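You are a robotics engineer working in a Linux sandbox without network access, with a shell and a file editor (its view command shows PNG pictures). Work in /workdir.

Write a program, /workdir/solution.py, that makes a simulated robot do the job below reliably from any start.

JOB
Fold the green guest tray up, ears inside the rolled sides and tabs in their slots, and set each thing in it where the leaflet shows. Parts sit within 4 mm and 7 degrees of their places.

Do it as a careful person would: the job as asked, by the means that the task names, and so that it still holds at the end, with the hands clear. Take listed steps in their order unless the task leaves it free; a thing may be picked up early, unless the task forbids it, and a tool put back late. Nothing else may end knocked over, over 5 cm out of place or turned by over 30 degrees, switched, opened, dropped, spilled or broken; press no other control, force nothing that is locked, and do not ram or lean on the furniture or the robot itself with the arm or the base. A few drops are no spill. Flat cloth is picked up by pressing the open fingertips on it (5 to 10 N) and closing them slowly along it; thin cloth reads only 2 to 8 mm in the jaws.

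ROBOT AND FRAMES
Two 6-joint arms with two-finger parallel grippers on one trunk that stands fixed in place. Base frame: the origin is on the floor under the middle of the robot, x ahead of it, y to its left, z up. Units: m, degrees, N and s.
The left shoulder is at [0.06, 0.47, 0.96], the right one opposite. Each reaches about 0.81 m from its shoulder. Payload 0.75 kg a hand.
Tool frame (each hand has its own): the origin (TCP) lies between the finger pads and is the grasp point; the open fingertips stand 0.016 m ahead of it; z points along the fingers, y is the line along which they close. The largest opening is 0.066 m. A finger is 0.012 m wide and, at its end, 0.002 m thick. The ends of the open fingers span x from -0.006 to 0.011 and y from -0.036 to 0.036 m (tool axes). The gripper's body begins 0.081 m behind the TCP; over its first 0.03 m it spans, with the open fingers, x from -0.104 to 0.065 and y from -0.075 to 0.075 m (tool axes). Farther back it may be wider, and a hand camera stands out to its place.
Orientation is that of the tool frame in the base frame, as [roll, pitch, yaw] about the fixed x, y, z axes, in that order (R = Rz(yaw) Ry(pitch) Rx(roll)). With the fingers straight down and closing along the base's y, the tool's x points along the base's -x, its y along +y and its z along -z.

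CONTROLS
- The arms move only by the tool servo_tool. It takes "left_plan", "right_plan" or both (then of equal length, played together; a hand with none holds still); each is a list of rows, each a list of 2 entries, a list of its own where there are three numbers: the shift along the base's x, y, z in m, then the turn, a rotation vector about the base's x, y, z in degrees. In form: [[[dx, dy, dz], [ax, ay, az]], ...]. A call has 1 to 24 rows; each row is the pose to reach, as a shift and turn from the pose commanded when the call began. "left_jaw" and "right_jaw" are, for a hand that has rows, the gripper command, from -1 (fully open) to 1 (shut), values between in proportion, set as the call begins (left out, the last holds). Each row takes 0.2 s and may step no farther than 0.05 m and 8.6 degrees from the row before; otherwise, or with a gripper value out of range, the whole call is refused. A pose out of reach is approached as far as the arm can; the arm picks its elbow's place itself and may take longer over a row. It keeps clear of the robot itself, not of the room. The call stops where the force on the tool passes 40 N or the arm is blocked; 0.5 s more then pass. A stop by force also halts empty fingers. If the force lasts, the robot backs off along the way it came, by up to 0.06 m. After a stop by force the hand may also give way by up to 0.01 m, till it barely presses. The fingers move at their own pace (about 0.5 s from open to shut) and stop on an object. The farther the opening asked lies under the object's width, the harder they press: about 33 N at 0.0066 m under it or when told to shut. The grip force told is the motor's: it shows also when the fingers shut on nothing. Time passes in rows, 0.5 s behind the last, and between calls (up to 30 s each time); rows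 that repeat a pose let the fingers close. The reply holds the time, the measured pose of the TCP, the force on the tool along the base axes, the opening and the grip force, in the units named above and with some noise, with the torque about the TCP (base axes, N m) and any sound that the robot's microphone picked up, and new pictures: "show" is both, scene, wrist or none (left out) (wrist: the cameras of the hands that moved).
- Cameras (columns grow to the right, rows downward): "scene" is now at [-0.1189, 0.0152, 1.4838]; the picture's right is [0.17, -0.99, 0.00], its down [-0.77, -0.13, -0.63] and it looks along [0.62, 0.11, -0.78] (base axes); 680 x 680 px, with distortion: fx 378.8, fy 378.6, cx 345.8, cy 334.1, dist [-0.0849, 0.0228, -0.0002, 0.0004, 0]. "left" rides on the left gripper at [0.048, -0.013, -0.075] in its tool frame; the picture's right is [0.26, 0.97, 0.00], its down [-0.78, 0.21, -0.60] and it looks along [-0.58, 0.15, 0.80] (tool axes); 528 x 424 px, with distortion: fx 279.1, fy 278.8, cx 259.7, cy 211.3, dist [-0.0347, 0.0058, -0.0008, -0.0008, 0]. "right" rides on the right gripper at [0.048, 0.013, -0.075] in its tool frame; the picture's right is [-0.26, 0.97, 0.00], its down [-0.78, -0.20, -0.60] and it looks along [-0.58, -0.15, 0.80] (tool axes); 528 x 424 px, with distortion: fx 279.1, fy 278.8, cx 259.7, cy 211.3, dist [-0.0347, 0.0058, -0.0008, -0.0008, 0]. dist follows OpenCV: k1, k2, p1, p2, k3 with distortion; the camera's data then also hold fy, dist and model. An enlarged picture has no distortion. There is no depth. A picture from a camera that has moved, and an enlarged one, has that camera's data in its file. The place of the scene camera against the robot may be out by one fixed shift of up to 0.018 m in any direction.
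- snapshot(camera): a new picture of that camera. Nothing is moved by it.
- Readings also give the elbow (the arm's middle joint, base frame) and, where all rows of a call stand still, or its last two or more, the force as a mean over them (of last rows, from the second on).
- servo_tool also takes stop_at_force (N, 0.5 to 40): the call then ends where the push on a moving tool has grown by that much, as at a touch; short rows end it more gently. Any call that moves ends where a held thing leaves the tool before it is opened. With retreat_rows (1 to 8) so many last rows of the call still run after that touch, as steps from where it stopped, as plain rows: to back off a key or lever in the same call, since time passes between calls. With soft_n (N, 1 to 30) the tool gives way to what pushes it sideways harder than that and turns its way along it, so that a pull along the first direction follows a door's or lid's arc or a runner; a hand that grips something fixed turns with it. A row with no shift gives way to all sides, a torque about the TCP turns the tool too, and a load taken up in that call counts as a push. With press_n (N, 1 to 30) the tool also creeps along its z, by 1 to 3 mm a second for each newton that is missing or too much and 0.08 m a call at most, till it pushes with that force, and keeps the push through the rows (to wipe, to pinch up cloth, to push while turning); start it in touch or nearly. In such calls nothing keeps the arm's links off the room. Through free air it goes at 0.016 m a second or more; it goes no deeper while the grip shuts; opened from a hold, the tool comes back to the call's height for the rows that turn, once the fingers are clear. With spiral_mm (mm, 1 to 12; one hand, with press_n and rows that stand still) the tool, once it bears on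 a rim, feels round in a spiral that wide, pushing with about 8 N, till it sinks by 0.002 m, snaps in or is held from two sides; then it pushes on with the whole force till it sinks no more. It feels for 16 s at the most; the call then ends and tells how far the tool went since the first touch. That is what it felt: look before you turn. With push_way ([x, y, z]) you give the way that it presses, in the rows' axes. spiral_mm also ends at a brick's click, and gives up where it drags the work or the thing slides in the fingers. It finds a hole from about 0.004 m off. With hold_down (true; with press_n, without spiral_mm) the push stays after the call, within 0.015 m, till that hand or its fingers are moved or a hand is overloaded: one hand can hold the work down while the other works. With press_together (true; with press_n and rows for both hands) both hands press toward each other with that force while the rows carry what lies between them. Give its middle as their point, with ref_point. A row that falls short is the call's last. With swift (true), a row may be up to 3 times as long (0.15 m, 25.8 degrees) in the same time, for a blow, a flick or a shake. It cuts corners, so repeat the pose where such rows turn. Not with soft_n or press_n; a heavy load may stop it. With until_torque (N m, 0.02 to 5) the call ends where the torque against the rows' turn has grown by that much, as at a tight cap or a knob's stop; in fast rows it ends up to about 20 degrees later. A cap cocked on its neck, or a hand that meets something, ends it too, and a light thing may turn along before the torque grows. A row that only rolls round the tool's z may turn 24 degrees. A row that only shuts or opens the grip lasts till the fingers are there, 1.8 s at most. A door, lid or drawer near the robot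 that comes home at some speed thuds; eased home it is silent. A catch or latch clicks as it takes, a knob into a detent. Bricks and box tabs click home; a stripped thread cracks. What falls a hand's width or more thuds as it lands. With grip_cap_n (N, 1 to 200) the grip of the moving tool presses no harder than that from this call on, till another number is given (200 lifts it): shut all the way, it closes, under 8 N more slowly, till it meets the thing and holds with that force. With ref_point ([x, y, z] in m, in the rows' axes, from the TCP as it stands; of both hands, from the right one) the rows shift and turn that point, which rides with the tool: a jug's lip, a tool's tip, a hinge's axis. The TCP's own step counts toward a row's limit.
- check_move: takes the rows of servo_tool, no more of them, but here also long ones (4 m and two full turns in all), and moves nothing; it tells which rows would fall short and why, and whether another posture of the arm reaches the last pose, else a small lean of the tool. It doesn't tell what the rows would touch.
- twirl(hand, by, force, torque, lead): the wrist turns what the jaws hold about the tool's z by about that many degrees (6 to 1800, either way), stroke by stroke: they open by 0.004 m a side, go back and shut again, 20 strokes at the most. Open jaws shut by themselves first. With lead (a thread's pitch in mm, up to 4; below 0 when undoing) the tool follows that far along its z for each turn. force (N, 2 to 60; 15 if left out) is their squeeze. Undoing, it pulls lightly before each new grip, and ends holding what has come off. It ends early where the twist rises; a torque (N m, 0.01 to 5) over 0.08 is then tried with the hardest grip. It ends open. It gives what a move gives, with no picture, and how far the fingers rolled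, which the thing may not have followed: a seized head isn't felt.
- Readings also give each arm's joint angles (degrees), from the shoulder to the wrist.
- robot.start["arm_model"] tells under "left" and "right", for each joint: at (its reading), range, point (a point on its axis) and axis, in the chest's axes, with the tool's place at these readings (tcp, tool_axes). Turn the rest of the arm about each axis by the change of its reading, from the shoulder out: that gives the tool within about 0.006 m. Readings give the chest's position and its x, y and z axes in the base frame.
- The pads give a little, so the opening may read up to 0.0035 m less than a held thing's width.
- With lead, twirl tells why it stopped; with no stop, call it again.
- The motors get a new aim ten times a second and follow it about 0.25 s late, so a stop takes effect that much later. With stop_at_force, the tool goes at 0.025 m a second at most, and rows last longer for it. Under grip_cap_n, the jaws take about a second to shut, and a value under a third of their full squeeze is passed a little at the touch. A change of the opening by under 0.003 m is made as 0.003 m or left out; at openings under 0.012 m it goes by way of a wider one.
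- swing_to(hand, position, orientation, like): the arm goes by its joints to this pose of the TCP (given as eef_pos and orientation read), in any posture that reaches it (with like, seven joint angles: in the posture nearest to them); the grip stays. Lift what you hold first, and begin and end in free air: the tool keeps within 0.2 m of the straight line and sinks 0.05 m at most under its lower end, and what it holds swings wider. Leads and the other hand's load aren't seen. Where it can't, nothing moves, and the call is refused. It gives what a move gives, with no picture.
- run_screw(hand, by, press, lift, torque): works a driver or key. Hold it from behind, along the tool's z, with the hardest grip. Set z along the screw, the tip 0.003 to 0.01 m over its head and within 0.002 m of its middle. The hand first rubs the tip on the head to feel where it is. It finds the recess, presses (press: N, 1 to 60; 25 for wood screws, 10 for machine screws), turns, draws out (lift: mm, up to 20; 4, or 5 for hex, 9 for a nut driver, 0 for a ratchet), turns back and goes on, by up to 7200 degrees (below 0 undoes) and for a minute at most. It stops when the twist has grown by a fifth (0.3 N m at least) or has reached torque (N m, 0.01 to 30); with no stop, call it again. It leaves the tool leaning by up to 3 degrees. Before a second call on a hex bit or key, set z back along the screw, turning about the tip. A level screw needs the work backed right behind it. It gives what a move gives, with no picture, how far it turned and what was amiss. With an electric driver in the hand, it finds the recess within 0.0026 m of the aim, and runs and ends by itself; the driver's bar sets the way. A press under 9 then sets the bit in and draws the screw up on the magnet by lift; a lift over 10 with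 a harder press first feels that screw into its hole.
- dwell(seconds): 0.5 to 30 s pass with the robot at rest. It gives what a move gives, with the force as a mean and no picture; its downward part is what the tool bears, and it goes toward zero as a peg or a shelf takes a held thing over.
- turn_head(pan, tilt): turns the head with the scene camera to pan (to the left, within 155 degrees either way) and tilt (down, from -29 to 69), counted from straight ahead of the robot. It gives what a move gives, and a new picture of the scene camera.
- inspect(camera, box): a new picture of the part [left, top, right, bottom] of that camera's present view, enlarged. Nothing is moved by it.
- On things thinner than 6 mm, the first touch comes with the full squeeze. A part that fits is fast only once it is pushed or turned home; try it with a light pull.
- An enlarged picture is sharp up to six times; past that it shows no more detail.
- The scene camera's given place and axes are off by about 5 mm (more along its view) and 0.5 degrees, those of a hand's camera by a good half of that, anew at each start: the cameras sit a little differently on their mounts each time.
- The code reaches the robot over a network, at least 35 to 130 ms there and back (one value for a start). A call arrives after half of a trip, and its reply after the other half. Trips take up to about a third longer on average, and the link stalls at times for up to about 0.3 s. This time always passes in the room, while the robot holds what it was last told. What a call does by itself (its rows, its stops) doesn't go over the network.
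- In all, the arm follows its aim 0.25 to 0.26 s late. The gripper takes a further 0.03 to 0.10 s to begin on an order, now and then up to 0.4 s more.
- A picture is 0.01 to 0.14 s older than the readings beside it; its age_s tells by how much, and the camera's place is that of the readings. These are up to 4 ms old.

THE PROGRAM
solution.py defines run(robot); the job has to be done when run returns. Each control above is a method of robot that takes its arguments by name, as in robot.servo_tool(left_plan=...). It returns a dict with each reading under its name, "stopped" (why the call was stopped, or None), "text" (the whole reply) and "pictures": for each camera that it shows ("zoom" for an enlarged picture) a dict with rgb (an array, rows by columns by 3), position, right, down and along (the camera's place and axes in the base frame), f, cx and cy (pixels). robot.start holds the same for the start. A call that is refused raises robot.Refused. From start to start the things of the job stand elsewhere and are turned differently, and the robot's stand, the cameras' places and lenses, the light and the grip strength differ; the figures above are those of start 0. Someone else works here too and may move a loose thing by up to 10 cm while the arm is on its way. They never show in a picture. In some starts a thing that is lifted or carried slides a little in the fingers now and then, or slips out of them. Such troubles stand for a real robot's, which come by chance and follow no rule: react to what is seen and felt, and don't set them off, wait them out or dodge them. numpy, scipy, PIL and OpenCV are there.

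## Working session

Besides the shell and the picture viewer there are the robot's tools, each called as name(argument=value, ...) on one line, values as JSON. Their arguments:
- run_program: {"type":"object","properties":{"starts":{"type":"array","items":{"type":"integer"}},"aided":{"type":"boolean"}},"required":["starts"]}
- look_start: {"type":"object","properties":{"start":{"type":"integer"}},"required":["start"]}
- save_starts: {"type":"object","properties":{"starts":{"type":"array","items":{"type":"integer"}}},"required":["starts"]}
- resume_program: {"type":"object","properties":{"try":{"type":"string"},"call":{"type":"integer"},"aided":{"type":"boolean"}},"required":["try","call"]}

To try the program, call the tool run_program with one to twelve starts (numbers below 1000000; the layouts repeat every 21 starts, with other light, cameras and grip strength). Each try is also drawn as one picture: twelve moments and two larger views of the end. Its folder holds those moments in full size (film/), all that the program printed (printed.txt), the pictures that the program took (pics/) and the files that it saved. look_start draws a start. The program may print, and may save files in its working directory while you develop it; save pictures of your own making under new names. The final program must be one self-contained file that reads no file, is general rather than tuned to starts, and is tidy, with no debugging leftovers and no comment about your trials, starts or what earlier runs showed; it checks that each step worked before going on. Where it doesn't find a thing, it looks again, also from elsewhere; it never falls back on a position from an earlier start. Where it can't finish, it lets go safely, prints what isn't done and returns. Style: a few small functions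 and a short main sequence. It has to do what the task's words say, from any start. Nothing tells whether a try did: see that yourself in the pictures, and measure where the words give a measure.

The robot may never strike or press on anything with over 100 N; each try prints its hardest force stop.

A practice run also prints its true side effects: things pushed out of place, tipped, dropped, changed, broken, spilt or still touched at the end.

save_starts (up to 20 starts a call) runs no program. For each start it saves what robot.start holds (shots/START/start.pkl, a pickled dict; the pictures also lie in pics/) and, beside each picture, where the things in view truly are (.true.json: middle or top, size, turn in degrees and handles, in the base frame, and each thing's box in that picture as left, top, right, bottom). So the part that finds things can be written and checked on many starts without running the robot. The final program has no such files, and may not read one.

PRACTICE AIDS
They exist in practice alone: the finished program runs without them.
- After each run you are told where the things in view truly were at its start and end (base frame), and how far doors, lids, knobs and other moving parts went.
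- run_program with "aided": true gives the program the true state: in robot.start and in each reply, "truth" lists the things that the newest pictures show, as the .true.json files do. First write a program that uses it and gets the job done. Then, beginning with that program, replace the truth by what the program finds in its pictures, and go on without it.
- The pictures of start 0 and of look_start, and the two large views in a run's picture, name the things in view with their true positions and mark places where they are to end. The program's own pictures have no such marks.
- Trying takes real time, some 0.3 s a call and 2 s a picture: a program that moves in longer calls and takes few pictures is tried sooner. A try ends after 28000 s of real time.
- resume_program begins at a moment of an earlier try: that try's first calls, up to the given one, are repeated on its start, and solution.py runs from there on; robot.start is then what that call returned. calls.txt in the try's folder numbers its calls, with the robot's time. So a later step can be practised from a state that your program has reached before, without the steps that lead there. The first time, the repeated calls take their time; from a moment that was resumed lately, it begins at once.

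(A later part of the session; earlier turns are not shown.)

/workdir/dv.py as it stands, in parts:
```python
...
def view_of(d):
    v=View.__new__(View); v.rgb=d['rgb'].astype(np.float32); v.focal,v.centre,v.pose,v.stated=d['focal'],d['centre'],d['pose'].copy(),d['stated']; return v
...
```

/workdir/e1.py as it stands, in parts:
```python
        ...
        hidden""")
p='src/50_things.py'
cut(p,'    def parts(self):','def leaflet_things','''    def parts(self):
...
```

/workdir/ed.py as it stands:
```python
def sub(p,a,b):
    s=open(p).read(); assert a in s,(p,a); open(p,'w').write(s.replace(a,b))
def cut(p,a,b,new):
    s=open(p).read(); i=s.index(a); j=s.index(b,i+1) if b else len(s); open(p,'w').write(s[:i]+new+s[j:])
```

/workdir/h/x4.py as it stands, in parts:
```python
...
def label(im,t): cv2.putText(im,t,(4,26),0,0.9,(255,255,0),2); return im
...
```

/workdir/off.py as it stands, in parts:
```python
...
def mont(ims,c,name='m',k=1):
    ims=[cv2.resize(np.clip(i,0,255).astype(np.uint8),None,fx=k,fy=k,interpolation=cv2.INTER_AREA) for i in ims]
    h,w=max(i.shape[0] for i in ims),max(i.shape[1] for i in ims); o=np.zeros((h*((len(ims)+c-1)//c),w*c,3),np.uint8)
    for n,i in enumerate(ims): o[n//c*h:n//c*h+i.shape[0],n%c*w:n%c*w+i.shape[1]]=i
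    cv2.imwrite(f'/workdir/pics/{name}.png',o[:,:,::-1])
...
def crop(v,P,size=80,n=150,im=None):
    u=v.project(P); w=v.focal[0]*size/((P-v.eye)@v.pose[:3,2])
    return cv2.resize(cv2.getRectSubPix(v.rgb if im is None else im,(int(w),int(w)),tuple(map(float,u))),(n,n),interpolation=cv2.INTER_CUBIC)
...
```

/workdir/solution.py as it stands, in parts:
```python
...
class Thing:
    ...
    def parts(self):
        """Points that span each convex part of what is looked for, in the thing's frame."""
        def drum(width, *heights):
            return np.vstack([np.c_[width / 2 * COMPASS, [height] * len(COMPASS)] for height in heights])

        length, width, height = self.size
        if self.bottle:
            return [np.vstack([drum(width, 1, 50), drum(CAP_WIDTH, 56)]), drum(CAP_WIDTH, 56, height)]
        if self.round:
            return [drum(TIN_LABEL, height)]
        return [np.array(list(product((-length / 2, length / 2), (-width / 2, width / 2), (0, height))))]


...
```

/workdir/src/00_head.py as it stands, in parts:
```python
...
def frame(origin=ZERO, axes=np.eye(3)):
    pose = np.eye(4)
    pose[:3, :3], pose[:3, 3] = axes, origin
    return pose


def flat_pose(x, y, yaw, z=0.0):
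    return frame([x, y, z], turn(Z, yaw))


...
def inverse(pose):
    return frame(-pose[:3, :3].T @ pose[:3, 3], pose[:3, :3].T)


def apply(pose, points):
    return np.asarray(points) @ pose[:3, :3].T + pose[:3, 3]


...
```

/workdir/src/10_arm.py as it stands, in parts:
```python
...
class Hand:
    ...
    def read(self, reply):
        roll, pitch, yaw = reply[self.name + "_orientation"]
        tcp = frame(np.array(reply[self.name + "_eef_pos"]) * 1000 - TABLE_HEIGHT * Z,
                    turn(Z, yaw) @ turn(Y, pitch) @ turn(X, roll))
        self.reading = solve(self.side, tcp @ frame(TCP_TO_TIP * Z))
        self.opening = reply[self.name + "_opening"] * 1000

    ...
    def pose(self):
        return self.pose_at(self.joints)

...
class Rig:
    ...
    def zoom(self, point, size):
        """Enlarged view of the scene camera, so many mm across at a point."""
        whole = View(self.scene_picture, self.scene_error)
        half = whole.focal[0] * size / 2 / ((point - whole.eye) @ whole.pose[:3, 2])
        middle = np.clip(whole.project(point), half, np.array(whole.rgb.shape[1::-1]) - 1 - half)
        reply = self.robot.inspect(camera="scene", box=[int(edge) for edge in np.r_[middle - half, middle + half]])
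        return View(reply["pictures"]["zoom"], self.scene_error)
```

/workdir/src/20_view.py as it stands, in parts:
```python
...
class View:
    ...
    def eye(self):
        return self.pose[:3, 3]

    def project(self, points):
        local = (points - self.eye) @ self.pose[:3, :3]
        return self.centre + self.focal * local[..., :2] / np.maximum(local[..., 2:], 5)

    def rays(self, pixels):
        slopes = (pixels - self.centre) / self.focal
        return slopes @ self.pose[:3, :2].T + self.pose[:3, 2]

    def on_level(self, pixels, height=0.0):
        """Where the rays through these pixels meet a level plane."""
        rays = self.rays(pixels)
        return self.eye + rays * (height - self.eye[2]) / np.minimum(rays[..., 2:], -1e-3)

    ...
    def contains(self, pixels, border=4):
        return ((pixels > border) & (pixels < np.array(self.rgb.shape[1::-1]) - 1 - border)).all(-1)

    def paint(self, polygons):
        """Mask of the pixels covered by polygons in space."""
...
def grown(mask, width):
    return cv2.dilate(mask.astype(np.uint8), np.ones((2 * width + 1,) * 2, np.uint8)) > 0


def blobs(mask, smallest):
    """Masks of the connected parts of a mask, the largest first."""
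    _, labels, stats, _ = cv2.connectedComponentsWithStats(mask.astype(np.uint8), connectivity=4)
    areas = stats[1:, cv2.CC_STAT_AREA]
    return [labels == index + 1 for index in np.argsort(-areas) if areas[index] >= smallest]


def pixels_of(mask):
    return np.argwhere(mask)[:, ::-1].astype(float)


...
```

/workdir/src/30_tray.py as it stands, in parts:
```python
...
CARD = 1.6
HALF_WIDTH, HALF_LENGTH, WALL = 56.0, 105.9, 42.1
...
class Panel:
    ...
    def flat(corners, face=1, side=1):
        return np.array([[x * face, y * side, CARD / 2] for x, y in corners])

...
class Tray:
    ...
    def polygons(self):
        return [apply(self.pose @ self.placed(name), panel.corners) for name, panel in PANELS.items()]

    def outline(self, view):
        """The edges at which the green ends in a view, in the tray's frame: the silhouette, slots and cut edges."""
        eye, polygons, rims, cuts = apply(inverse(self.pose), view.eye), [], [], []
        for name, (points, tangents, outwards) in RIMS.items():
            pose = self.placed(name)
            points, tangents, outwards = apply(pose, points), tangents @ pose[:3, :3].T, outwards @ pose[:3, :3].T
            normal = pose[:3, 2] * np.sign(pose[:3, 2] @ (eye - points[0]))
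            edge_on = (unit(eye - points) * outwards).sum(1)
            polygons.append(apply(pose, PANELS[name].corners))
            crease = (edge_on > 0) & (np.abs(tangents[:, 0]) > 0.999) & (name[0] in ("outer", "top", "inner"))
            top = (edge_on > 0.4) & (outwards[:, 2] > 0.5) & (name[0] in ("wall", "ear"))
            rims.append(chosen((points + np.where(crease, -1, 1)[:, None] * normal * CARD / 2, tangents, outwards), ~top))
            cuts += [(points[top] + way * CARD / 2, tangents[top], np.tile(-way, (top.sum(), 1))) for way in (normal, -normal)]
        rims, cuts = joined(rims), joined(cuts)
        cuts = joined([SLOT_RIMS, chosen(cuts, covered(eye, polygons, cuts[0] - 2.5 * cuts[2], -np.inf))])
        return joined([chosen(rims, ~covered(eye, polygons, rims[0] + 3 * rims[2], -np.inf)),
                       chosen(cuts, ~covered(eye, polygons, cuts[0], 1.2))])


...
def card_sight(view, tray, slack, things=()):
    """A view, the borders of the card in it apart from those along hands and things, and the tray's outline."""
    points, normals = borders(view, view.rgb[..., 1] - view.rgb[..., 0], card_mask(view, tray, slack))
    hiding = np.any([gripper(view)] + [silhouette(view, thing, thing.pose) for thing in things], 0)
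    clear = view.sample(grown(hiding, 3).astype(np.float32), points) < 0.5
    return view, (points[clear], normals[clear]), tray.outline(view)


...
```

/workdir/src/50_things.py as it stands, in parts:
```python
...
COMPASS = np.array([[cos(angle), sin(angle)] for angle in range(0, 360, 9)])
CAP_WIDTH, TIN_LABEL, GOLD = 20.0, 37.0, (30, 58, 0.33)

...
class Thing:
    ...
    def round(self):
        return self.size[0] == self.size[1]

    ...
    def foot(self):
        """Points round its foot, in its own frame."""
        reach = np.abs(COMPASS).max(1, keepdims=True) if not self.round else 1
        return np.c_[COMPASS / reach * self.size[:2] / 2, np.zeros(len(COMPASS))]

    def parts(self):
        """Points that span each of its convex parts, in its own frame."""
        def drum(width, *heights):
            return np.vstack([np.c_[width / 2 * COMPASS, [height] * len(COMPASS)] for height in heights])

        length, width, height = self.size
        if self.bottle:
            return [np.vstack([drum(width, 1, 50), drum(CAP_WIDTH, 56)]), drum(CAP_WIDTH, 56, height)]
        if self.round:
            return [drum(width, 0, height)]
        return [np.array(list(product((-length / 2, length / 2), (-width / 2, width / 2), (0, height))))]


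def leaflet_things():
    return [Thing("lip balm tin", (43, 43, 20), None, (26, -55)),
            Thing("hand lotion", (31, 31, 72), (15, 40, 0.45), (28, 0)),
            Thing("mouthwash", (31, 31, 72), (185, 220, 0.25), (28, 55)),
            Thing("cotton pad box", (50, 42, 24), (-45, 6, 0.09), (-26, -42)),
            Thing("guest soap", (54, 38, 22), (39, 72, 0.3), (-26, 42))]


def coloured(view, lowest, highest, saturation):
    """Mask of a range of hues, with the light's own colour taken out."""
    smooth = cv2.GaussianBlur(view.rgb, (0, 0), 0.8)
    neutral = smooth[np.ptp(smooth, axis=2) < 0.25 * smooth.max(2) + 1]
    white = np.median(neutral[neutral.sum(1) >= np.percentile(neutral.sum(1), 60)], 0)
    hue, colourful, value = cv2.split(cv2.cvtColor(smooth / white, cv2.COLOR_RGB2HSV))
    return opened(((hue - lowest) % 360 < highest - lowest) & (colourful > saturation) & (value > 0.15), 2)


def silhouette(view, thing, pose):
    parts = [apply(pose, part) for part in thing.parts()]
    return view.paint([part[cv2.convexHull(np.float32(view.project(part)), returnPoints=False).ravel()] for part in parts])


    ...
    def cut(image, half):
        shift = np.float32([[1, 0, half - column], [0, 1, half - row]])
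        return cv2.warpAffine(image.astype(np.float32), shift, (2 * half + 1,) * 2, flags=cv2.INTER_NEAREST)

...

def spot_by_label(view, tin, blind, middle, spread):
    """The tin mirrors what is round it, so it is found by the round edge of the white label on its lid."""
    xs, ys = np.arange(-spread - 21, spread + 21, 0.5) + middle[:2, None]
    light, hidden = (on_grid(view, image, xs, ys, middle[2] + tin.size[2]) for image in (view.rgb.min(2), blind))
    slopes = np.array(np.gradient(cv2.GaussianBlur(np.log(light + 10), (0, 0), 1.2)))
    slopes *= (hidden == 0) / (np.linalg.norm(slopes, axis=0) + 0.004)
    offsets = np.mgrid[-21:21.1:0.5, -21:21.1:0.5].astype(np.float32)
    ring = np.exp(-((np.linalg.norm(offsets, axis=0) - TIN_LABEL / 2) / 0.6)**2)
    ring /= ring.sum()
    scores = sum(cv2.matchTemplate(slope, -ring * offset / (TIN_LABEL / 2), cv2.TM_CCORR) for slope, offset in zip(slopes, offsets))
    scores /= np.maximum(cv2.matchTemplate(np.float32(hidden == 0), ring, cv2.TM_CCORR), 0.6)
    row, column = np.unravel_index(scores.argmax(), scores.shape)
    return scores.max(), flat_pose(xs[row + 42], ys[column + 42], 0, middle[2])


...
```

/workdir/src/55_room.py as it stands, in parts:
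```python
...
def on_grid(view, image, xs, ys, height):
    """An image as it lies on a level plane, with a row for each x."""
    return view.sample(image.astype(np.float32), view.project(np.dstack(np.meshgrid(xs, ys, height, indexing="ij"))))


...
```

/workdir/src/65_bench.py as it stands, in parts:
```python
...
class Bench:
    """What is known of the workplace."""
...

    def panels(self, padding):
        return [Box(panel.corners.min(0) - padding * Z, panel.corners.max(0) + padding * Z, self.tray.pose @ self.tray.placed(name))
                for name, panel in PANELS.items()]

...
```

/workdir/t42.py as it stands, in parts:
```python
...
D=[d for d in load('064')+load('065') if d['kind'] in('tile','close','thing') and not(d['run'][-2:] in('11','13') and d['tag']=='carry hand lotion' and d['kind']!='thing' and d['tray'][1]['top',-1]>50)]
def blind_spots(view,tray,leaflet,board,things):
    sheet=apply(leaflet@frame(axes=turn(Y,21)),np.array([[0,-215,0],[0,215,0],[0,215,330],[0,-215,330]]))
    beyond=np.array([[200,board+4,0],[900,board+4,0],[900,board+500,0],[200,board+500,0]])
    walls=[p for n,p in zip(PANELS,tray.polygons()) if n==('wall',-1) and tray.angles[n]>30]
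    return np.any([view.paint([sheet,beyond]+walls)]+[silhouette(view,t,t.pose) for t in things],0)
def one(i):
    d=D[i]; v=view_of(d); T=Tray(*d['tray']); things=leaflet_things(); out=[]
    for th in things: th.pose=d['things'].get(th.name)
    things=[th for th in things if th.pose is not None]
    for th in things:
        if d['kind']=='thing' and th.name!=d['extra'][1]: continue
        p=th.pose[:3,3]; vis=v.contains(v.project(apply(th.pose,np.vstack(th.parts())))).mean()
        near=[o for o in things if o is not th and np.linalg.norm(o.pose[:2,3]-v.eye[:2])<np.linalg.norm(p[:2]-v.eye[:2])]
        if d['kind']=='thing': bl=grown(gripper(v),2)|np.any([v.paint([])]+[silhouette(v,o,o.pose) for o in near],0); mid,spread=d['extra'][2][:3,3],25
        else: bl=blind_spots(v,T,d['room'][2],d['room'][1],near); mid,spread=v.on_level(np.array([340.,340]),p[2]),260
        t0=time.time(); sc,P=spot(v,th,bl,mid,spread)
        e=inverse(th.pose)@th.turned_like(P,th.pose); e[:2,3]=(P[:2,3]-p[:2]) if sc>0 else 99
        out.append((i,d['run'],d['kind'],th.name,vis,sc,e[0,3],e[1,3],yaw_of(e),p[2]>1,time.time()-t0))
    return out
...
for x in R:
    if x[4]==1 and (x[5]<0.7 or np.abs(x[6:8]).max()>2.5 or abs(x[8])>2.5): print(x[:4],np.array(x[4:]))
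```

```bash
cd /workdir && python3 - <<'EOF'
from ed import *
sub('src/50_things.py',"(colourful > saturation) & (value > 0.15), 2)","(colourful > saturation) & (value > 0.15), 3)")
EOF
cat > t43.py <<'EOF'
exec(open('t42.py').read().split('def one')[0])
ims=[]
for i,name in eval(sys.argv[1]):
    d=D[i]; v=view_of(d); th=[t for t in leaflet_things() if name in t.name][0]; th.pose=P=d['things'][th.name]; p=P[:3,3]+th.size[2]/2*Z
    own=coloured(v,*th.hues); gold=coloured(v,*GOLD); sil=silhouette(v,th,P); e=sil&~(ndimage.binary_erosion(sil))
    im=v.rgb.copy(); im[e]=[255,0,255]; m=np.dstack([own,gold,e]).astype(np.float32)*255
    ims+=[crop(v,p,110,220,im),crop(v,p,110,220,m)]
mont(ims,8)
EOF
python3 t43.py "[(66,'lotion'),(30,'lotion'),(50,'mouth'),(72,'mouth'),(92,'pad'),(92,'soap'),(92,'lotion'),(92,'mouth'),(6,'lotion'),(18,'mouth'),(143,'lotion'),(147,'mouth'),(81,'lotion'),(114,'mouth'),(69,'soap'),(24,'soap')]"
```

```text
(no output)
```

View /workdir/pics/m.png

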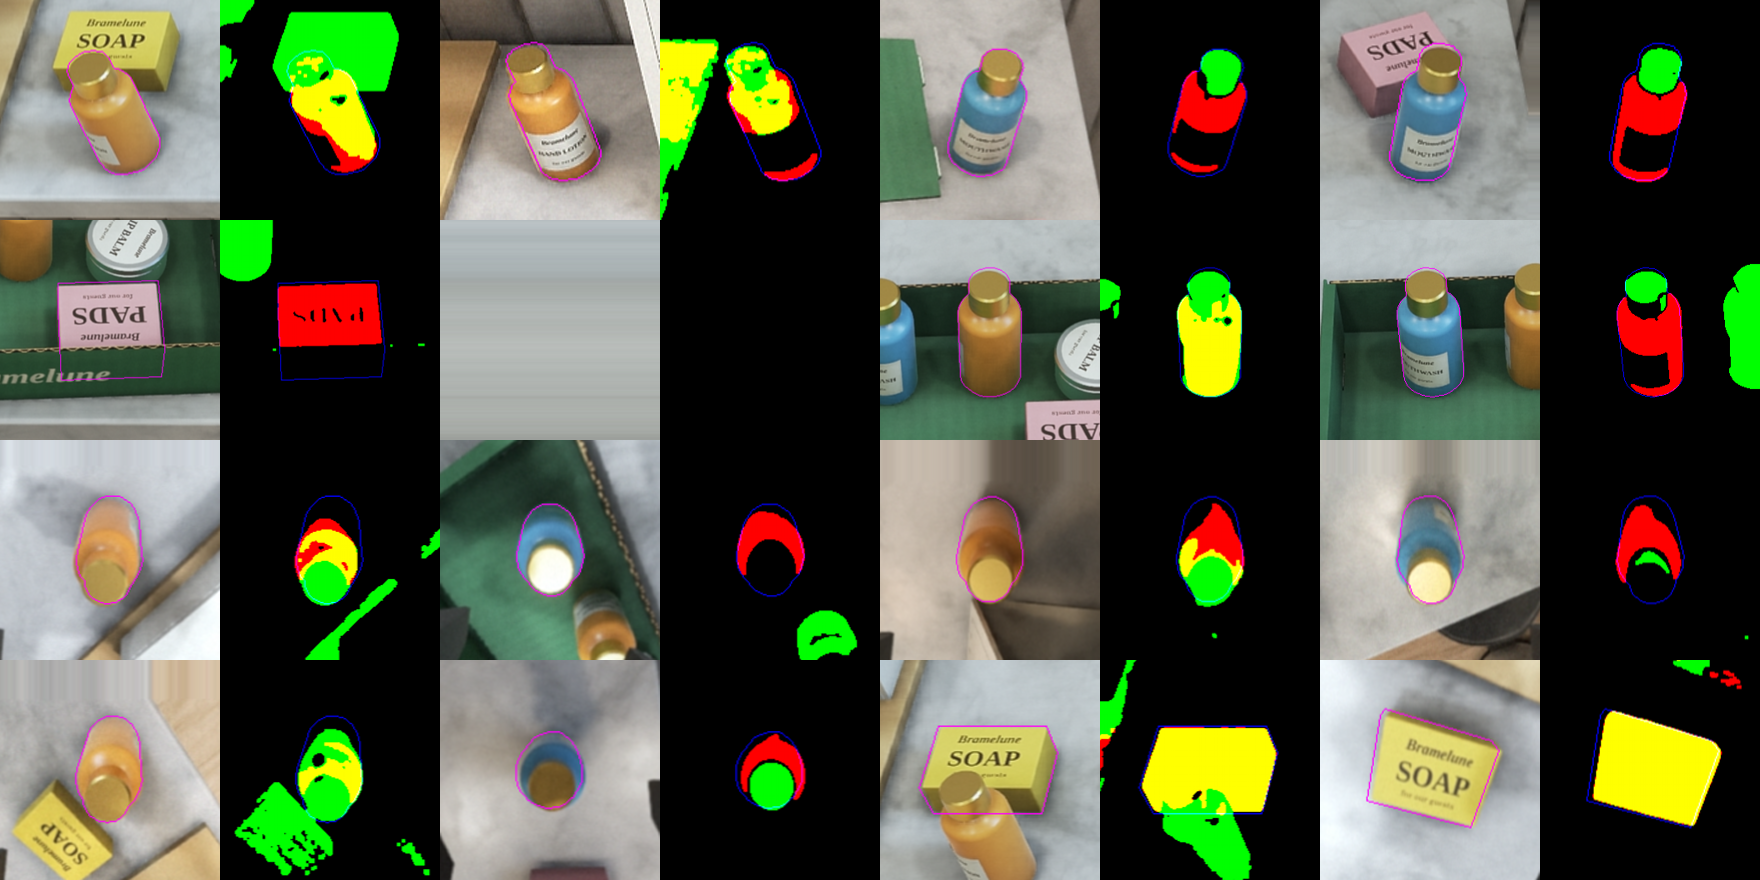

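```bash
cd /workdir && cp src/50_things.py /tmp/50_old.py && cat > e1.py <<'EOF'
from ed import *
p='src/50_things.py'
sub(p,"CAP_WIDTH, TIN_LABEL, GOLD = 20.0, 37.0, (30, 58, 0.33)","CAP_WIDTH, TIN_LABEL = 20.0, 37.0")
cut(p,'    def parts(self):','def leaflet_things','''    def parts(self):
        """Points that span each convex part that shows an outline, in its own frame. The first is its body."""
        def drum(width, *heights):
            return np.vstack([np.c_[width / 2 * COMPASS, [height] * len(COMPASS)] for height in heights])

        length, width, height = self.size
        if self.bottle:
            return [np.vstack([drum(width, 1, 50), drum(CAP_WIDTH, 56)]), drum(CAP_WIDTH, 59, height), drum(CAP_WIDTH, height)]
        if self.round:
            return [drum(width, 0, height), drum(TIN_LABEL, height)]
        corners = np.array(list(product((-length / 2, length / 2), (-width / 2, width / 2), (0, height))))
        return [corners, corners[1::2]]


''')
cut(p,'def silhouette(view',None,'''def part_masks(view, thing, pose):
    parts = [apply(pose, part) for part in thing.parts()]
    return np.dstack([view.paint([part[cv2.convexHull(np.float32(view.project(part)), returnPoints=False).ravel()]])
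                      for part in parts])


def silhouette(view, thing):
    return part_masks(view, thing, thing.pose).any(2)


def grain(image, faint):
    """At each pixel the direction of the edge there, as a vector at twice the angle; shorter off the edge or if it is faint."""
    down, right = np.gradient(cv2.GaussianBlur(np.float32(image), (0, 0), 1), axis=(0, 1))
    doubled = ((right + 1j * down)**2).sum(2)
    doubled /= ndimage.maximum_filter(np.abs(doubled), 5) + faint**2
    return np.dstack([doubled.real, doubled.imag])


def align(view, thing, edges, patch, pose, reach):
    """Shift a pose till the thing's outlines lie on edges and take in a patch; and how well they do, up to 1."""
    middle = apply(pose, thing.parts()[-1].mean(0))
    per_mm = view.focal[0] / ((middle - view.eye) @ view.pose[:3, 2])
    half, far = int(70 * per_mm), int(reach * per_mm) + 1
    corner = np.round(view.project(middle)) - half
    small = copy(view)
    small.centre, small.rgb = view.centre - corner, np.empty((2 * half, 2 * half))

    def overlap(image, template):
        window = cv2.warpAffine(np.float32(image), np.c_[np.eye(2), far - corner], (2 * (half + far),) * 2)
        return cv2.matchTemplate(window, np.float32(template), cv2.TM_CCORR)

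    masks = part_masks(small, thing, pose)
    for index in range(masks.shape[2] - 1):
        masks[..., index] |= masks[..., index + 1]
    outlines = grain(masks, 0.1)
    weights = np.square(outlines).sum(2)
    scores = overlap(edges, outlines) / np.maximum(overlap(edges.any(2), weights), 0.6 * weights.sum())
    if patch.any():
        scores *= (overlap(patch, masks.any(2)) / patch.sum())**2
    peaks = ndimage.label(scores >= scores.max() - 0.05)[0]
    peak = peaks == peaks.flat[scores.argmax()]
    shift = np.average(pixels_of(peak), 0, scores[peak] - scores.max() + 0.051) - far
    return scores.max(), frame(view.on_level(view.project(middle) + shift, middle[2]) - middle) @ pose


def spot_by_colour(view, thing, blind, middle, spread):
    per_mm = view.focal[0] / ((middle - view.eye) @ view.pose[:3, 2])
    edges, found = grain(np.log(view.rgb + 10), 0.025) * ~blind[..., None], [(0, thing.pose)]
    for blob in blobs(coloured(view, *thing.hues) & ~blind, 200 * per_mm**2):
        x, y, _ = view.on_level(pixels_of(blob).mean(0), thing.parts()[0][:, 2].mean())
        if any(abs([x, y] - middle[:2]) > spread) or np.ptp(pixels_of(blob), axis=0).max() > 130 * per_mm:
            continue
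        best = 0, flat_pose(x, y, 0, middle[2])
        for reach, turns in ((22, range(0, 180, 6)), (6, range(-4, 5, 2)), (2, np.arange(-1.5, 1.6, 0.5))):
            poses = [best[1] @ flat_pose(0, 0, yaw) for yaw in ([0] if thing.round else turns)]
            best = max((align(view, thing, edges, blob, pose, reach) for pose in poses), key=lambda result: result[0])
        found.append(best)
    return max(found, key=lambda result: result[0])


'''+open('/tmp/50_old.py').read().split('def spot_by_label')[1].join(['def spot_by_label','']))
sub('src/30_tray.py','silhouette(view, thing, thing.pose)','silhouette(view, thing)')
sub('t42.py','silhouette(view,t,t.pose)','silhouette(view,t)')
sub('t42.py','silhouette(v,o,o.pose)','silhouette(v,o)')
sub('t42.py','x[5]<0.7','x[5]<0.4')
EOF
python3 e1.py && python3 t42.py
```

```text
tile lip balm tin 26 score [0.89 0.9  0.91] err [ 0.07 -0.    0.  ] [1.53 0.93 0.  ] false 0.6497299671173096 t 0.5
tile hand lotion 27 score [0.54 0.56 0.61] err [-0.63 -0.14  0.  ] [1.15 1.39 0.  ] false 0.0 t 0.3
tile mouthwash 24 score [0.58 0.61 0.65] err [-0.69  0.15  0.  ] [1.71 0.97 0.  ] false 0.0 t 0.3
tile cotton pad box 23 score [0.57 0.61 0.67] err [-1.01  0.49 -0.29] [2.29 2.21 1.7 ] false 0.33411240577697754 t 1.1
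tile guest soap 24 score [0.68 0.71 0.73] err [-0.54 -0.46  0.41] [1.9  1.07 1.92] false 0.3802720904350281 t 2.0
close lip balm tin 24 score [0.91 0.91 0.93] err [ 0.07 -0.19  0.  ] [1.08 0.89 0.  ] false  t 0.5
close hand lotion 18 score [0.63 0.65 0.66] err [-0.76 -0.05  0.  ] [1.13 0.48 0.  ] false 0.0 t 0.3
close mouthwash 14 score [0.64 0.65 0.66] err [-0.87 -0.23  0.  ] [1.37 0.76 0.  ] false 0.0 t 0.3
close cotton pad box 9 score [0.63 0.63 0.66] err [-1.33  0.21 -0.26] [1.67 0.7  1.2 ] false 0.320536345243454 t 1.4
close guest soap 4 score [0.62 0.63 0.65] err [-1.1  -0.01 -0.17] [1.94 0.25 1.02] false 0.30359670519828796 t 2.1
thing lip balm tin 3 score [0.74 0.75 0.8 ] err [-1.5  1.5 -0. ] [3. 3. 0.] false  t 0.0
thing hand lotion 8 score [0.48 0.49 0.63] err [-0.24 -0.19  0.  ] [3.25 1.95 0.  ] false  t 0.2
thing mouthwash 9 score [0.62 0.64 0.76] err [-0.27 -0.25  0.  ] [1.89 1.32 0.  ] false  t 0.2
thing cotton pad box 6 score [0.51 0.55 0.66] err [-0.71 -0.27  0.05] [1.84 1.17 1.42] false  t 1.5
thing guest soap 8 score [0.79 0.79 0.86] err [ 0.7   0.42 -0.33] [2.03 0.91 1.75] false  t 1.3
(44, '065_start11', 'thing', 'lip balm tin') [ 1.    0.88 -1.5   3.   -0.    0.    0.03]
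(60, '065_start13', 'thing', 'lip balm tin') [ 1.    0.8  -3.    1.5  -0.    0.    0.03]
(64, '065_start13', 'thing', 'hand lotion') [ 1.    0.64 -3.25  0.86  0.    0.    0.17]
```

```bash
cd /workdir && cat > e1.py <<'EOF'
from ed import *
p='src/50_things.py'
cut(p,'def spot_by_colour',None,'''def colour_clues(view, thing, usable):
    """Patches of a thing's colour that are about its size, each with the place where it would stand."""
    for patch in blobs(coloured(view, *thing.hues) & usable, 100):
        pixels = pixels_of(patch)
        middle = view.on_level(pixels.mean(0), thing.parts()[0][:, 2].mean())
        if pixels_per_mm(view, middle)**2 * 200 < len(pixels) and np.ptp(pixels, axis=0).max() < 130 * pixels_per_mm(view, middle):
            yield middle * [1, 1, 0], patch


def label_clues(view, tin, middle, spread):
    """The tin mirrors what is round it, so it is sought by the round edge of the white label on its lid."""
    xs, ys = np.arange(-spread - 21, spread + 21, 0.5) + middle[:2, None]
    light = np.log(on_grid(view, view.rgb.min(2), xs, ys, tin.size[2]) + 10)
    slopes = np.array(np.gradient(cv2.GaussianBlur(light, (0, 0), 1.2)))
    slopes /= np.linalg.norm(slopes, axis=0) + 0.004
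    offsets = np.mgrid[-21:21.1:0.5, -21:21.1:0.5].astype(np.float32) / (TIN_LABEL / 2)
    ring = np.exp(-((np.linalg.norm(offsets, axis=0) - 1) / 0.03)**2)
    scores = sum(cv2.matchTemplate(slope, -offset * ring / ring.sum(), cv2.TM_CCORR) for slope, offset in zip(slopes, offsets))
    for row, column in np.argwhere((scores > 0.6) & (scores == ndimage.maximum_filter(scores, 40))):
        yield np.array([xs[row + 42], ys[column + 42], 0]), None


def outline_thing(view, thing, edges, patch, start):
    """The pose near a point at which a thing's outlines best lie on the edges, after how well they do."""
    best = 0, frame(start)
    for reach, turns in ((22 if thing.hues else 3, range(0, 180, 6)), (6, range(-4, 5, 2)), (2, np.arange(-1.5, 1.6, 0.5))):
        poses = [best[1] @ flat_pose(0, 0, yaw) for yaw in ([0] if thing.round else turns)]
        best = max((align(view, thing, edges, patch, pose, reach) for pose in poses), key=lambda result: result[0])
    return best


''')
sub(p,"    per_mm = view.focal[0] / ((middle - view.eye) @ view.pose[:3, 2])\n    half, far = int(70 * per_mm), int(reach * per_mm) + 1","    half, far = (int(length * view.scale(middle)) + 1 for length in (70, reach))")
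sub(p,"if patch.any():","if patch is not None:")
sub(p,"pixels_per_mm(view, middle)**2 * 200 < len(pixels) and np.ptp(pixels, axis=0).max() < 130 * pixels_per_mm(view, middle)","len(pixels) > 200 * view.scale(middle)**2 and np.ptp(pixels, axis=0).max() < 130 * view.scale(middle)")
p='src/20_view.py'
sub(p,"    def rays(self",'''    def scale(self, point):
        """Pixels for each mm at a point."""
        return self.focal[0] / max((point - self.eye) @ self.pose[:3, 2], 50)

    def rays(self''')
sub('src/10_arm.py',"half = whole.focal[0] * size / 2 / ((point - whole.eye) @ whole.pose[:3, 2])","half = whole.scale(point) * size / 2")
p='src/30_tray.py'
sub(p,"    def outline(self, view):",'''    def holds(self, point):
        return (np.abs(apply(inverse(self.pose), point))[:2] < [HALF_WIDTH, HALF_LENGTH]).all()

    def between(self, eye, point):
        """The panels whose planes part a point from the eye."""
        return [polygon for polygon in self.polygons()
                if np.prod(([eye, point] - polygon[0]) @ np.cross(*(polygon[1:3] - polygon[0]))) < 0]

    def outline(self, view):''')
open('src/66_look.py','w').write('''# ---------------------------------------------------------------- looking

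PLAIN = 0.45                # the least score at which a thing counts as found


def spot(bench, view, thing, blind, middle, spread):
    """How plainly a thing shows within a spread round a point of the table, and its pose there."""
    pixels = np.dstack(np.indices(blind.shape)[::-1])
    blind = blind | ~view.contains(pixels, 2)
    x, y, _ = np.moveaxis(view.on_level(pixels), 2, 0)
    usable = ~blind & (x > bench.edge - 5) & (y < bench.board)
    edges, found = grain(np.log(view.rgb + 10), 0.025), [(0, thing.pose)]
    for point, patch in colour_clues(view, thing, usable) if thing.hues else label_clues(view, thing, middle, spread):
        if bench.on_table(point) and np.abs(point - middle)[:2].max() < spread:
            hidden = blind | grown(view.paint(bench.tray.between(view.eye, point + 12 * Z)), 2)
            found.append(outline_thing(view, thing, edges * ~hidden[..., None], patch, point + CARD * Z * bench.tray.holds(point)))
    return max(found, key=lambda result: result[0])
''')
sub('src/65_bench.py',"    def panels(self",'''    def on_table(self, point):
        """Whether a thing could stand at a point."""
        behind, along, _ = apply(inverse(self.leaflet), point)
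        return 0 < point[0] - self.edge < 400 and point[1] < self.board + 10 and (behind < -5 or abs(along) > 215)

    def panels(self''')
p='t42.py'
sub(p,"near=[o for o in things if o is not th and np.linalg.norm(o.pose[:2,3]-v.eye[:2])<np.linalg.norm(p[:2]-v.eye[:2])]","near=[o for o in things if o.bottle and not th.bottle]; b=Bench(None,T,things,*d['room'])")
sub(p,"bl=blind_spots(v,T,d['room'][2],d['room'][1],near)","bl=np.any([v.paint([])]+[silhouette(v,o) for o in near],0)")
sub(p,"spot(v,th,bl","spot(b,v,th,bl")
EOF
python3 e1.py && python3 t42.py
```

```text
tile lip balm tin 26 score [0.4  0.43 0.55] err [-0.62 -0.49  0.  ] [2.17 1.61 0.  ] false 0.19204352796077728 t 0.5
tile hand lotion 27 score [0.54 0.56 0.61] err [-0.51 -0.15  0.  ] [1.15 1.39 0.  ] false 0.0 t 0.3
tile mouthwash 24 score [0.58 0.61 0.65] err [-0.59  0.15  0.  ] [1.71 0.97 0.  ] false 0.0 t 0.3
tile cotton pad box 23 score [0.54 0.61 0.66] err [-0.93  0.49 -0.29] [2.29 2.41 1.7 ] false 0.31423479318618774 t 1.1
tile guest soap 24 score [0.65 0.71 0.73] err [-0.54 -0.46  0.41] [1.9  1.07 1.92] false 0.26886001229286194 t 1.1
close lip balm tin 24 score [0.43 0.45 0.54] err [-1.08 -0.18  0.  ] [1.49 0.72 0.  ] false  t 0.6
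close hand lotion 18 score [0.63 0.65 0.66] err [-0.45 -0.06  0.  ] [0.84 0.5  0.  ] false 0.0 t 0.3
close mouthwash 14 score [0.63 0.64 0.67] err [-0.57 -0.2   0.  ] [1.08 0.76 0.  ] false 0.0 t 0.3
close cotton pad box 9 score [0.63 0.64 0.66] err [-1.13  0.2  -0.26] [1.66 0.69 1.2 ] false 0.3166949450969696 t 1.4
close guest soap 4 score [0.62 0.62 0.63] err [-0.95  0.03 -0.17] [1.62 0.21 0.75] false 0.28845444321632385 t 0.9
thing lip balm tin 3 score [0.4  0.43 0.52] err [-0.78  1.37 -0.  ] [3.05 2.73 0.  ] false  t 0.1
thing hand lotion 8 score [0.48 0.49 0.63] err [-0.22 -0.19  0.  ] [3.25 1.95 0.  ] false  t 0.2
thing mouthwash 9 score [0.62 0.64 0.76] err [-0.27 -0.24  0.  ] [1.89 1.32 0.  ] false  t 0.3
thing cotton pad box 6 score [0.51 0.55 0.66] err [-0.67 -0.32  0.14] [1.84 1.17 1.42] false  t 1.5
thing guest soap 8 score [0.79 0.79 0.86] err [ 0.69  0.44 -0.26] [2.03 0.91 1.75] false  t 1.4
(44, '065_start11', 'thing', 'lip balm tin') [ 1.    0.6  -1.74  2.73 -0.    0.    0.12]
(60, '065_start13', 'thing', 'lip balm tin') [ 1.    0.52 -3.05  1.32 -0.    0.    0.15]
(64, '065_start13', 'thing', 'hand lotion') [ 1.    0.64 -3.25  0.86  0.    0.    0.15]
```

```bash
cd /workdir && cat > e1.py <<'EOF'
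from ed import *
p='src/50_things.py'
sub(p,"return [drum(width, 0, height), drum(TIN_LABEL, height)]","return [drum(TIN_LABEL, height)]")
cut(p,'def part_masks','def grain','''def hull_mask(view, points):
    return view.paint([points[cv2.convexHull(np.float32(view.project(points)), returnPoints=False).ravel()]])


def silhouette(view, thing):
    return hull_mask(view, apply(thing.pose, np.vstack([thing.foot(), thing.foot() + thing.size[2] * Z])))


''')
cut(p,'    masks = part_masks','    outlines = grain','''    masks = np.logical_or.accumulate(np.dstack([hull_mask(small, apply(pose, part)) for part in thing.parts()[::-1]]), 2)
''')
sub(p,"masks.any(2)","masks[..., -1]")
sub(p,"that shows an outline, in its own frame. The first is its body.","that shows an outline, in its own frame, from the bottom up.")
EOF
python3 e1.py && python3 t42.py
```

```text
multiprocessing.pool.RemoteTraceback: 
"""
Traceback (most recent call last):
  File "/workdir/t42.py", line 18, in one
    t0=time.time(); sc,P=spot(b,v,th,bl,mid,spread)
                         ~~~~^^^^^^^^^^^^^^^^^^^^^^
  File "<string>", line 1164, in spot
  File "<string>", line 937, in outline_thing
  File "<string>", line 937, in <genexpr>
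  File "<string>", line 899, in align
  File "<string>", line 881, in grain
numpy.exceptions.AxisError: axis 2 is out of bounds for array of dimension 2
"""

The above exception was the direct cause of the following exception:

Traceback (most recent call last):
  File "/workdir/t42.py", line 24, in <module>
    with Pool(2) as p: R=sum(p.map(one,idx),[])
                             ~~~~~^^^^^^^^^
numpy.exceptions.AxisError: axis 2 is out of bounds for array of dimension 2
```

```bash
cd /workdir && python3 - <<'EOF'
from ed import *
sub('src/50_things.py',"np.gradient(cv2.GaussianBlur(np.float32(image), (0, 0), 1), axis=(0, 1))","np.gradient(np.atleast_3d(cv2.GaussianBlur(np.float32(image), (0, 0), 1)), axis=(0, 1))")
EOF
python3 t42.py; cat t2[5-9].py | head -80
```

```text
tile lip balm tin 28 score [0.58 0.59 0.63] err [ 0.34 -0.48  0.  ] [1.9  1.87 0.  ] false 0.2416621595621109 t 0.5
tile hand lotion 27 score [0.54 0.56 0.61] err [-0.51 -0.15  0.  ] [1.19 1.39 0.  ] false 0.0 t 0.3
tile mouthwash 24 score [0.58 0.6  0.65] err [-0.59  0.15  0.  ] [1.65 0.97 0.  ] false 0.0 t 0.3
tile cotton pad box 23 score [0.57 0.61 0.66] err [-0.99  0.45 -0.27] [2.55 1.64 1.52] false 0.31423479318618774 t 1.1
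tile guest soap 24 score [0.65 0.71 0.73] err [-0.56 -0.45  0.52] [1.9  1.07 1.92] false 0.26886001229286194 t 1.1
close lip balm tin 24 score [0.48 0.5  0.52] err [ 0.48 -0.43  0.  ] [1.71 2.17 0.  ] false  t 0.6
close hand lotion 18 score [0.63 0.65 0.66] err [-0.45 -0.06  0.  ] [0.84 0.5  0.  ] false 0.0 t 0.3
close mouthwash 14 score [0.63 0.64 0.67] err [-0.57 -0.2   0.  ] [1.08 0.76 0.  ] false 0.0 t 0.3
close cotton pad box 9 score [0.63 0.64 0.66] err [-1.13  0.2  -0.26] [1.66 0.69 1.2 ] false 0.3166949450969696 t 1.5
close guest soap 4 score [0.62 0.62 0.63] err [-0.95  0.03 -0.17] [1.62 0.21 0.75] false 0.28845444321632385 t 0.9
thing lip balm tin 4 score [0.   0.12 0.47] err [24.11 25.68 -0.  ] [99. 99.  0.] false  t 0.1
thing hand lotion 8 score [0.48 0.49 0.63] err [-0.22 -0.19  0.  ] [3.25 1.95 0.  ] false  t 0.2
thing mouthwash 9 score [0.62 0.64 0.76] err [-0.27 -0.24  0.  ] [1.89 1.32 0.  ] false  t 0.2
thing cotton pad box 6 score [0.51 0.55 0.66] err [-0.67 -0.32  0.14] [1.84 1.17 1.42] false  t 1.3
thing guest soap 8 score [0.79 0.79 0.86] err [ 0.69  0.44 -0.26] [2.03 0.91 1.75] false  t 1.3
(44, '065_start11', 'thing', 'lip balm tin') [ 1.    0.66 -1.38  3.5  -0.    0.    0.14]
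(60, '065_start13', 'thing', 'lip balm tin') [ 1.    0.52 -2.76  1.79 -0.    0.    0.09]
(64, '065_start13', 'thing', 'hand lotion') [ 1.    0.64 -3.25  0.86  0.    0.    0.15]
(72, '065_start3', 'tile', 'cotton pad box') [ 1.    0.73 -2.55 -0.95 -1.2   0.    1.6 ]
(169, '065_start8', 'thing', 'lip balm tin') [ 1.    0.   99.   99.   -0.    0.    0.07]
exec(open('off.py').read())
ims=[]
for s,d in sets():
    T=truths(d['start'],d['scene'],*d['zooms']); E=true_error(s,T)
    v=View(d['zooms'][4]['pictures']['zoom'],E@cal[s][0]); tray=Tray(E@cal[s][2])
    m=green(v); im=v.rgb.copy(); im[m&grown(~m,1)]=(255,0,0)
    if s in (0,15,18): ims.append(im)
    print(s,[ (k,t['centre'],t['yaw']) for k,t in T.items() if 'leaflet' in k])
mont(ims,3,k=0.7)
exec(open('off.py').read())
log=[]
def why(side,steps,obs,touch):
    w=[]
    for i,step in enumerate(steps):
        j=solve(side,step.pose); w.append((602-np.linalg.norm(shoulder_to_wrist(side,step.pose)),'reach',i))
        w+=[(v,'lo%d'%k,i) for k,v in enumerate(j-JOINT_LOW)]+[(v,'hi%d'%k,i) for k,v in enumerate(JOINT_HIGH-j)]
        P=hand_points(step); w+=[(b.distance(P),'hand' if isinstance(b,OtherHand) else 'box%d'%k,i) for k,b in enumerate(obs)]+[(b.distance(P[:len(BODY)]),'pan%d'%k,i) for k,b in enumerate(touch)]
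    return '%d:%s@%d'%min(w)
def approach(self,hand,options):
    options=list(options); o=self.rig.other(hand); obs=self.obstacles()+([OtherHand(o.st)] if o.st else []); touch=self.panels(PADDING)+[self.table()]
    st,room=roomiest(options,lambda st:margin(hand.side,moved(st,self.tray.pose),obs,touch),2); k=[x is st for x in options].index(True)
    log.append('%d/'%k+why(hand.side,moved(st,self.tray.pose),obs,touch) if room<4 else str(k)); hand.st=st[-1].moved(self.tray.pose); return st
Bench.approach=approach
def one(a):
    s,y=a; b=true_bench(s); b.things=[]; b.board=600; b.tray.pose=flat_pose(b.edge+82,y,0); b.leaflet=flat_pose(b.edge+268,y,0); A=b.tray.angles; out='e%d y%4d '%(b.edge,y)
    def do(n,f,*a):
        for h in b.rig.hands: h.st=None
        log.clear(); f(b,*a); return ' '+n+' '+' '.join(log)
    out+=do('F',fold_front_wall); A['wall',-1]=76; out+=do('CB',crease_back_wall); A['wall',1]=18; out+=do('B',fold_back_wall); A['wall',1]=76
    for sd in (1,-1): out+=do('E',fold_ears,sd,(-1,1)); A['ear',1,sd]=A['ear',-1,sd]=88
    for sd in (1,-1): out+=do('CE',crease_end,sd); A['outer',sd]=24; out+=do('R',raise_end,sd); A['outer',sd]=43
    for sd in (1,-1): out+=do('L',roll_end,sd); A['outer',sd]=A['top',sd]=A['inner',sd]=90
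    return out
from multiprocessing import Pool
with Pool(2) as p: print('\n'.join(p.map(one,[(0,0),(0,25),(0,45),(13,0),(13,50),(13,90),(6,0),(6,60),(6,125)])))
exec(open('off.py').read())
for s in range(20):
    b=true_bench(s); c=b.tray.pose[:2,3]
    print(s,'e%d b%d'%(b.edge,b.board),'tray %d %d %d'%(c[0]-b.edge,c[1],yaw_of(b.tray.pose)),'leaf %d %d %d'%(b.leaflet[0,3]-b.edge,b.leaflet[1,3],yaw_of(b.leaflet)),' | '.join('%s %d %d'%(t.name.split()[-1][:4],t.pose[0,3]-b.edge,t.pose[1,3]) for t in b.things))
exec(open('off.py').read())
from itertools import islice
def one(s):
    b=true_bench(s); b.right_end=min(t.pose[1,3] for t in b.things)-8; P=folding_place(b); out='%d e%d y%d '%(s,b.edge,P[1,3])
    for t in b.things:
        if hindrance(b,t,t.pose,P):
            t0=time.time(); n=0
            for n,g in enumerate(islice((g for g in free_spots(b,t) if not hindrance(b,t,g,P)),30)):
                plan,room=plan_carry(b,t,t.pose,g)
                if room>=3: break
            else: out+='FAIL '
            out+='| %s (%d %d)->(%d %d) n%d room %.0f %s %.0fs '%(t.name,t.pose[0,3]-b.edge,t.pose[1,3],g[0,3]-b.edge,g[1,3],n,room,plan and plan[0].name,time.time()-t0); t.pose=g
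    return out
from multiprocessing import Pool
with Pool(2) as p: print('\n'.join(p.map(one,range(20))))
exec(open('dv.py').read())
D=load('045_start13'); print([(i,d['kind'],d['tag']) for i,d in enumerate(D) if i>26])
sel=[d for d in D if d['tag'].startswith('raise_end')][:6]
mont([label(wire(view_of(d),Tray(*d['tray'])),d['tag']) for d in sel],3,k=0.75)
explain(bench_at('runs/045_start13/ck291.pkl'),crease_end,1); explain(bench_at('runs/045_start13/ck354.pkl'),crease_end,-1)
```

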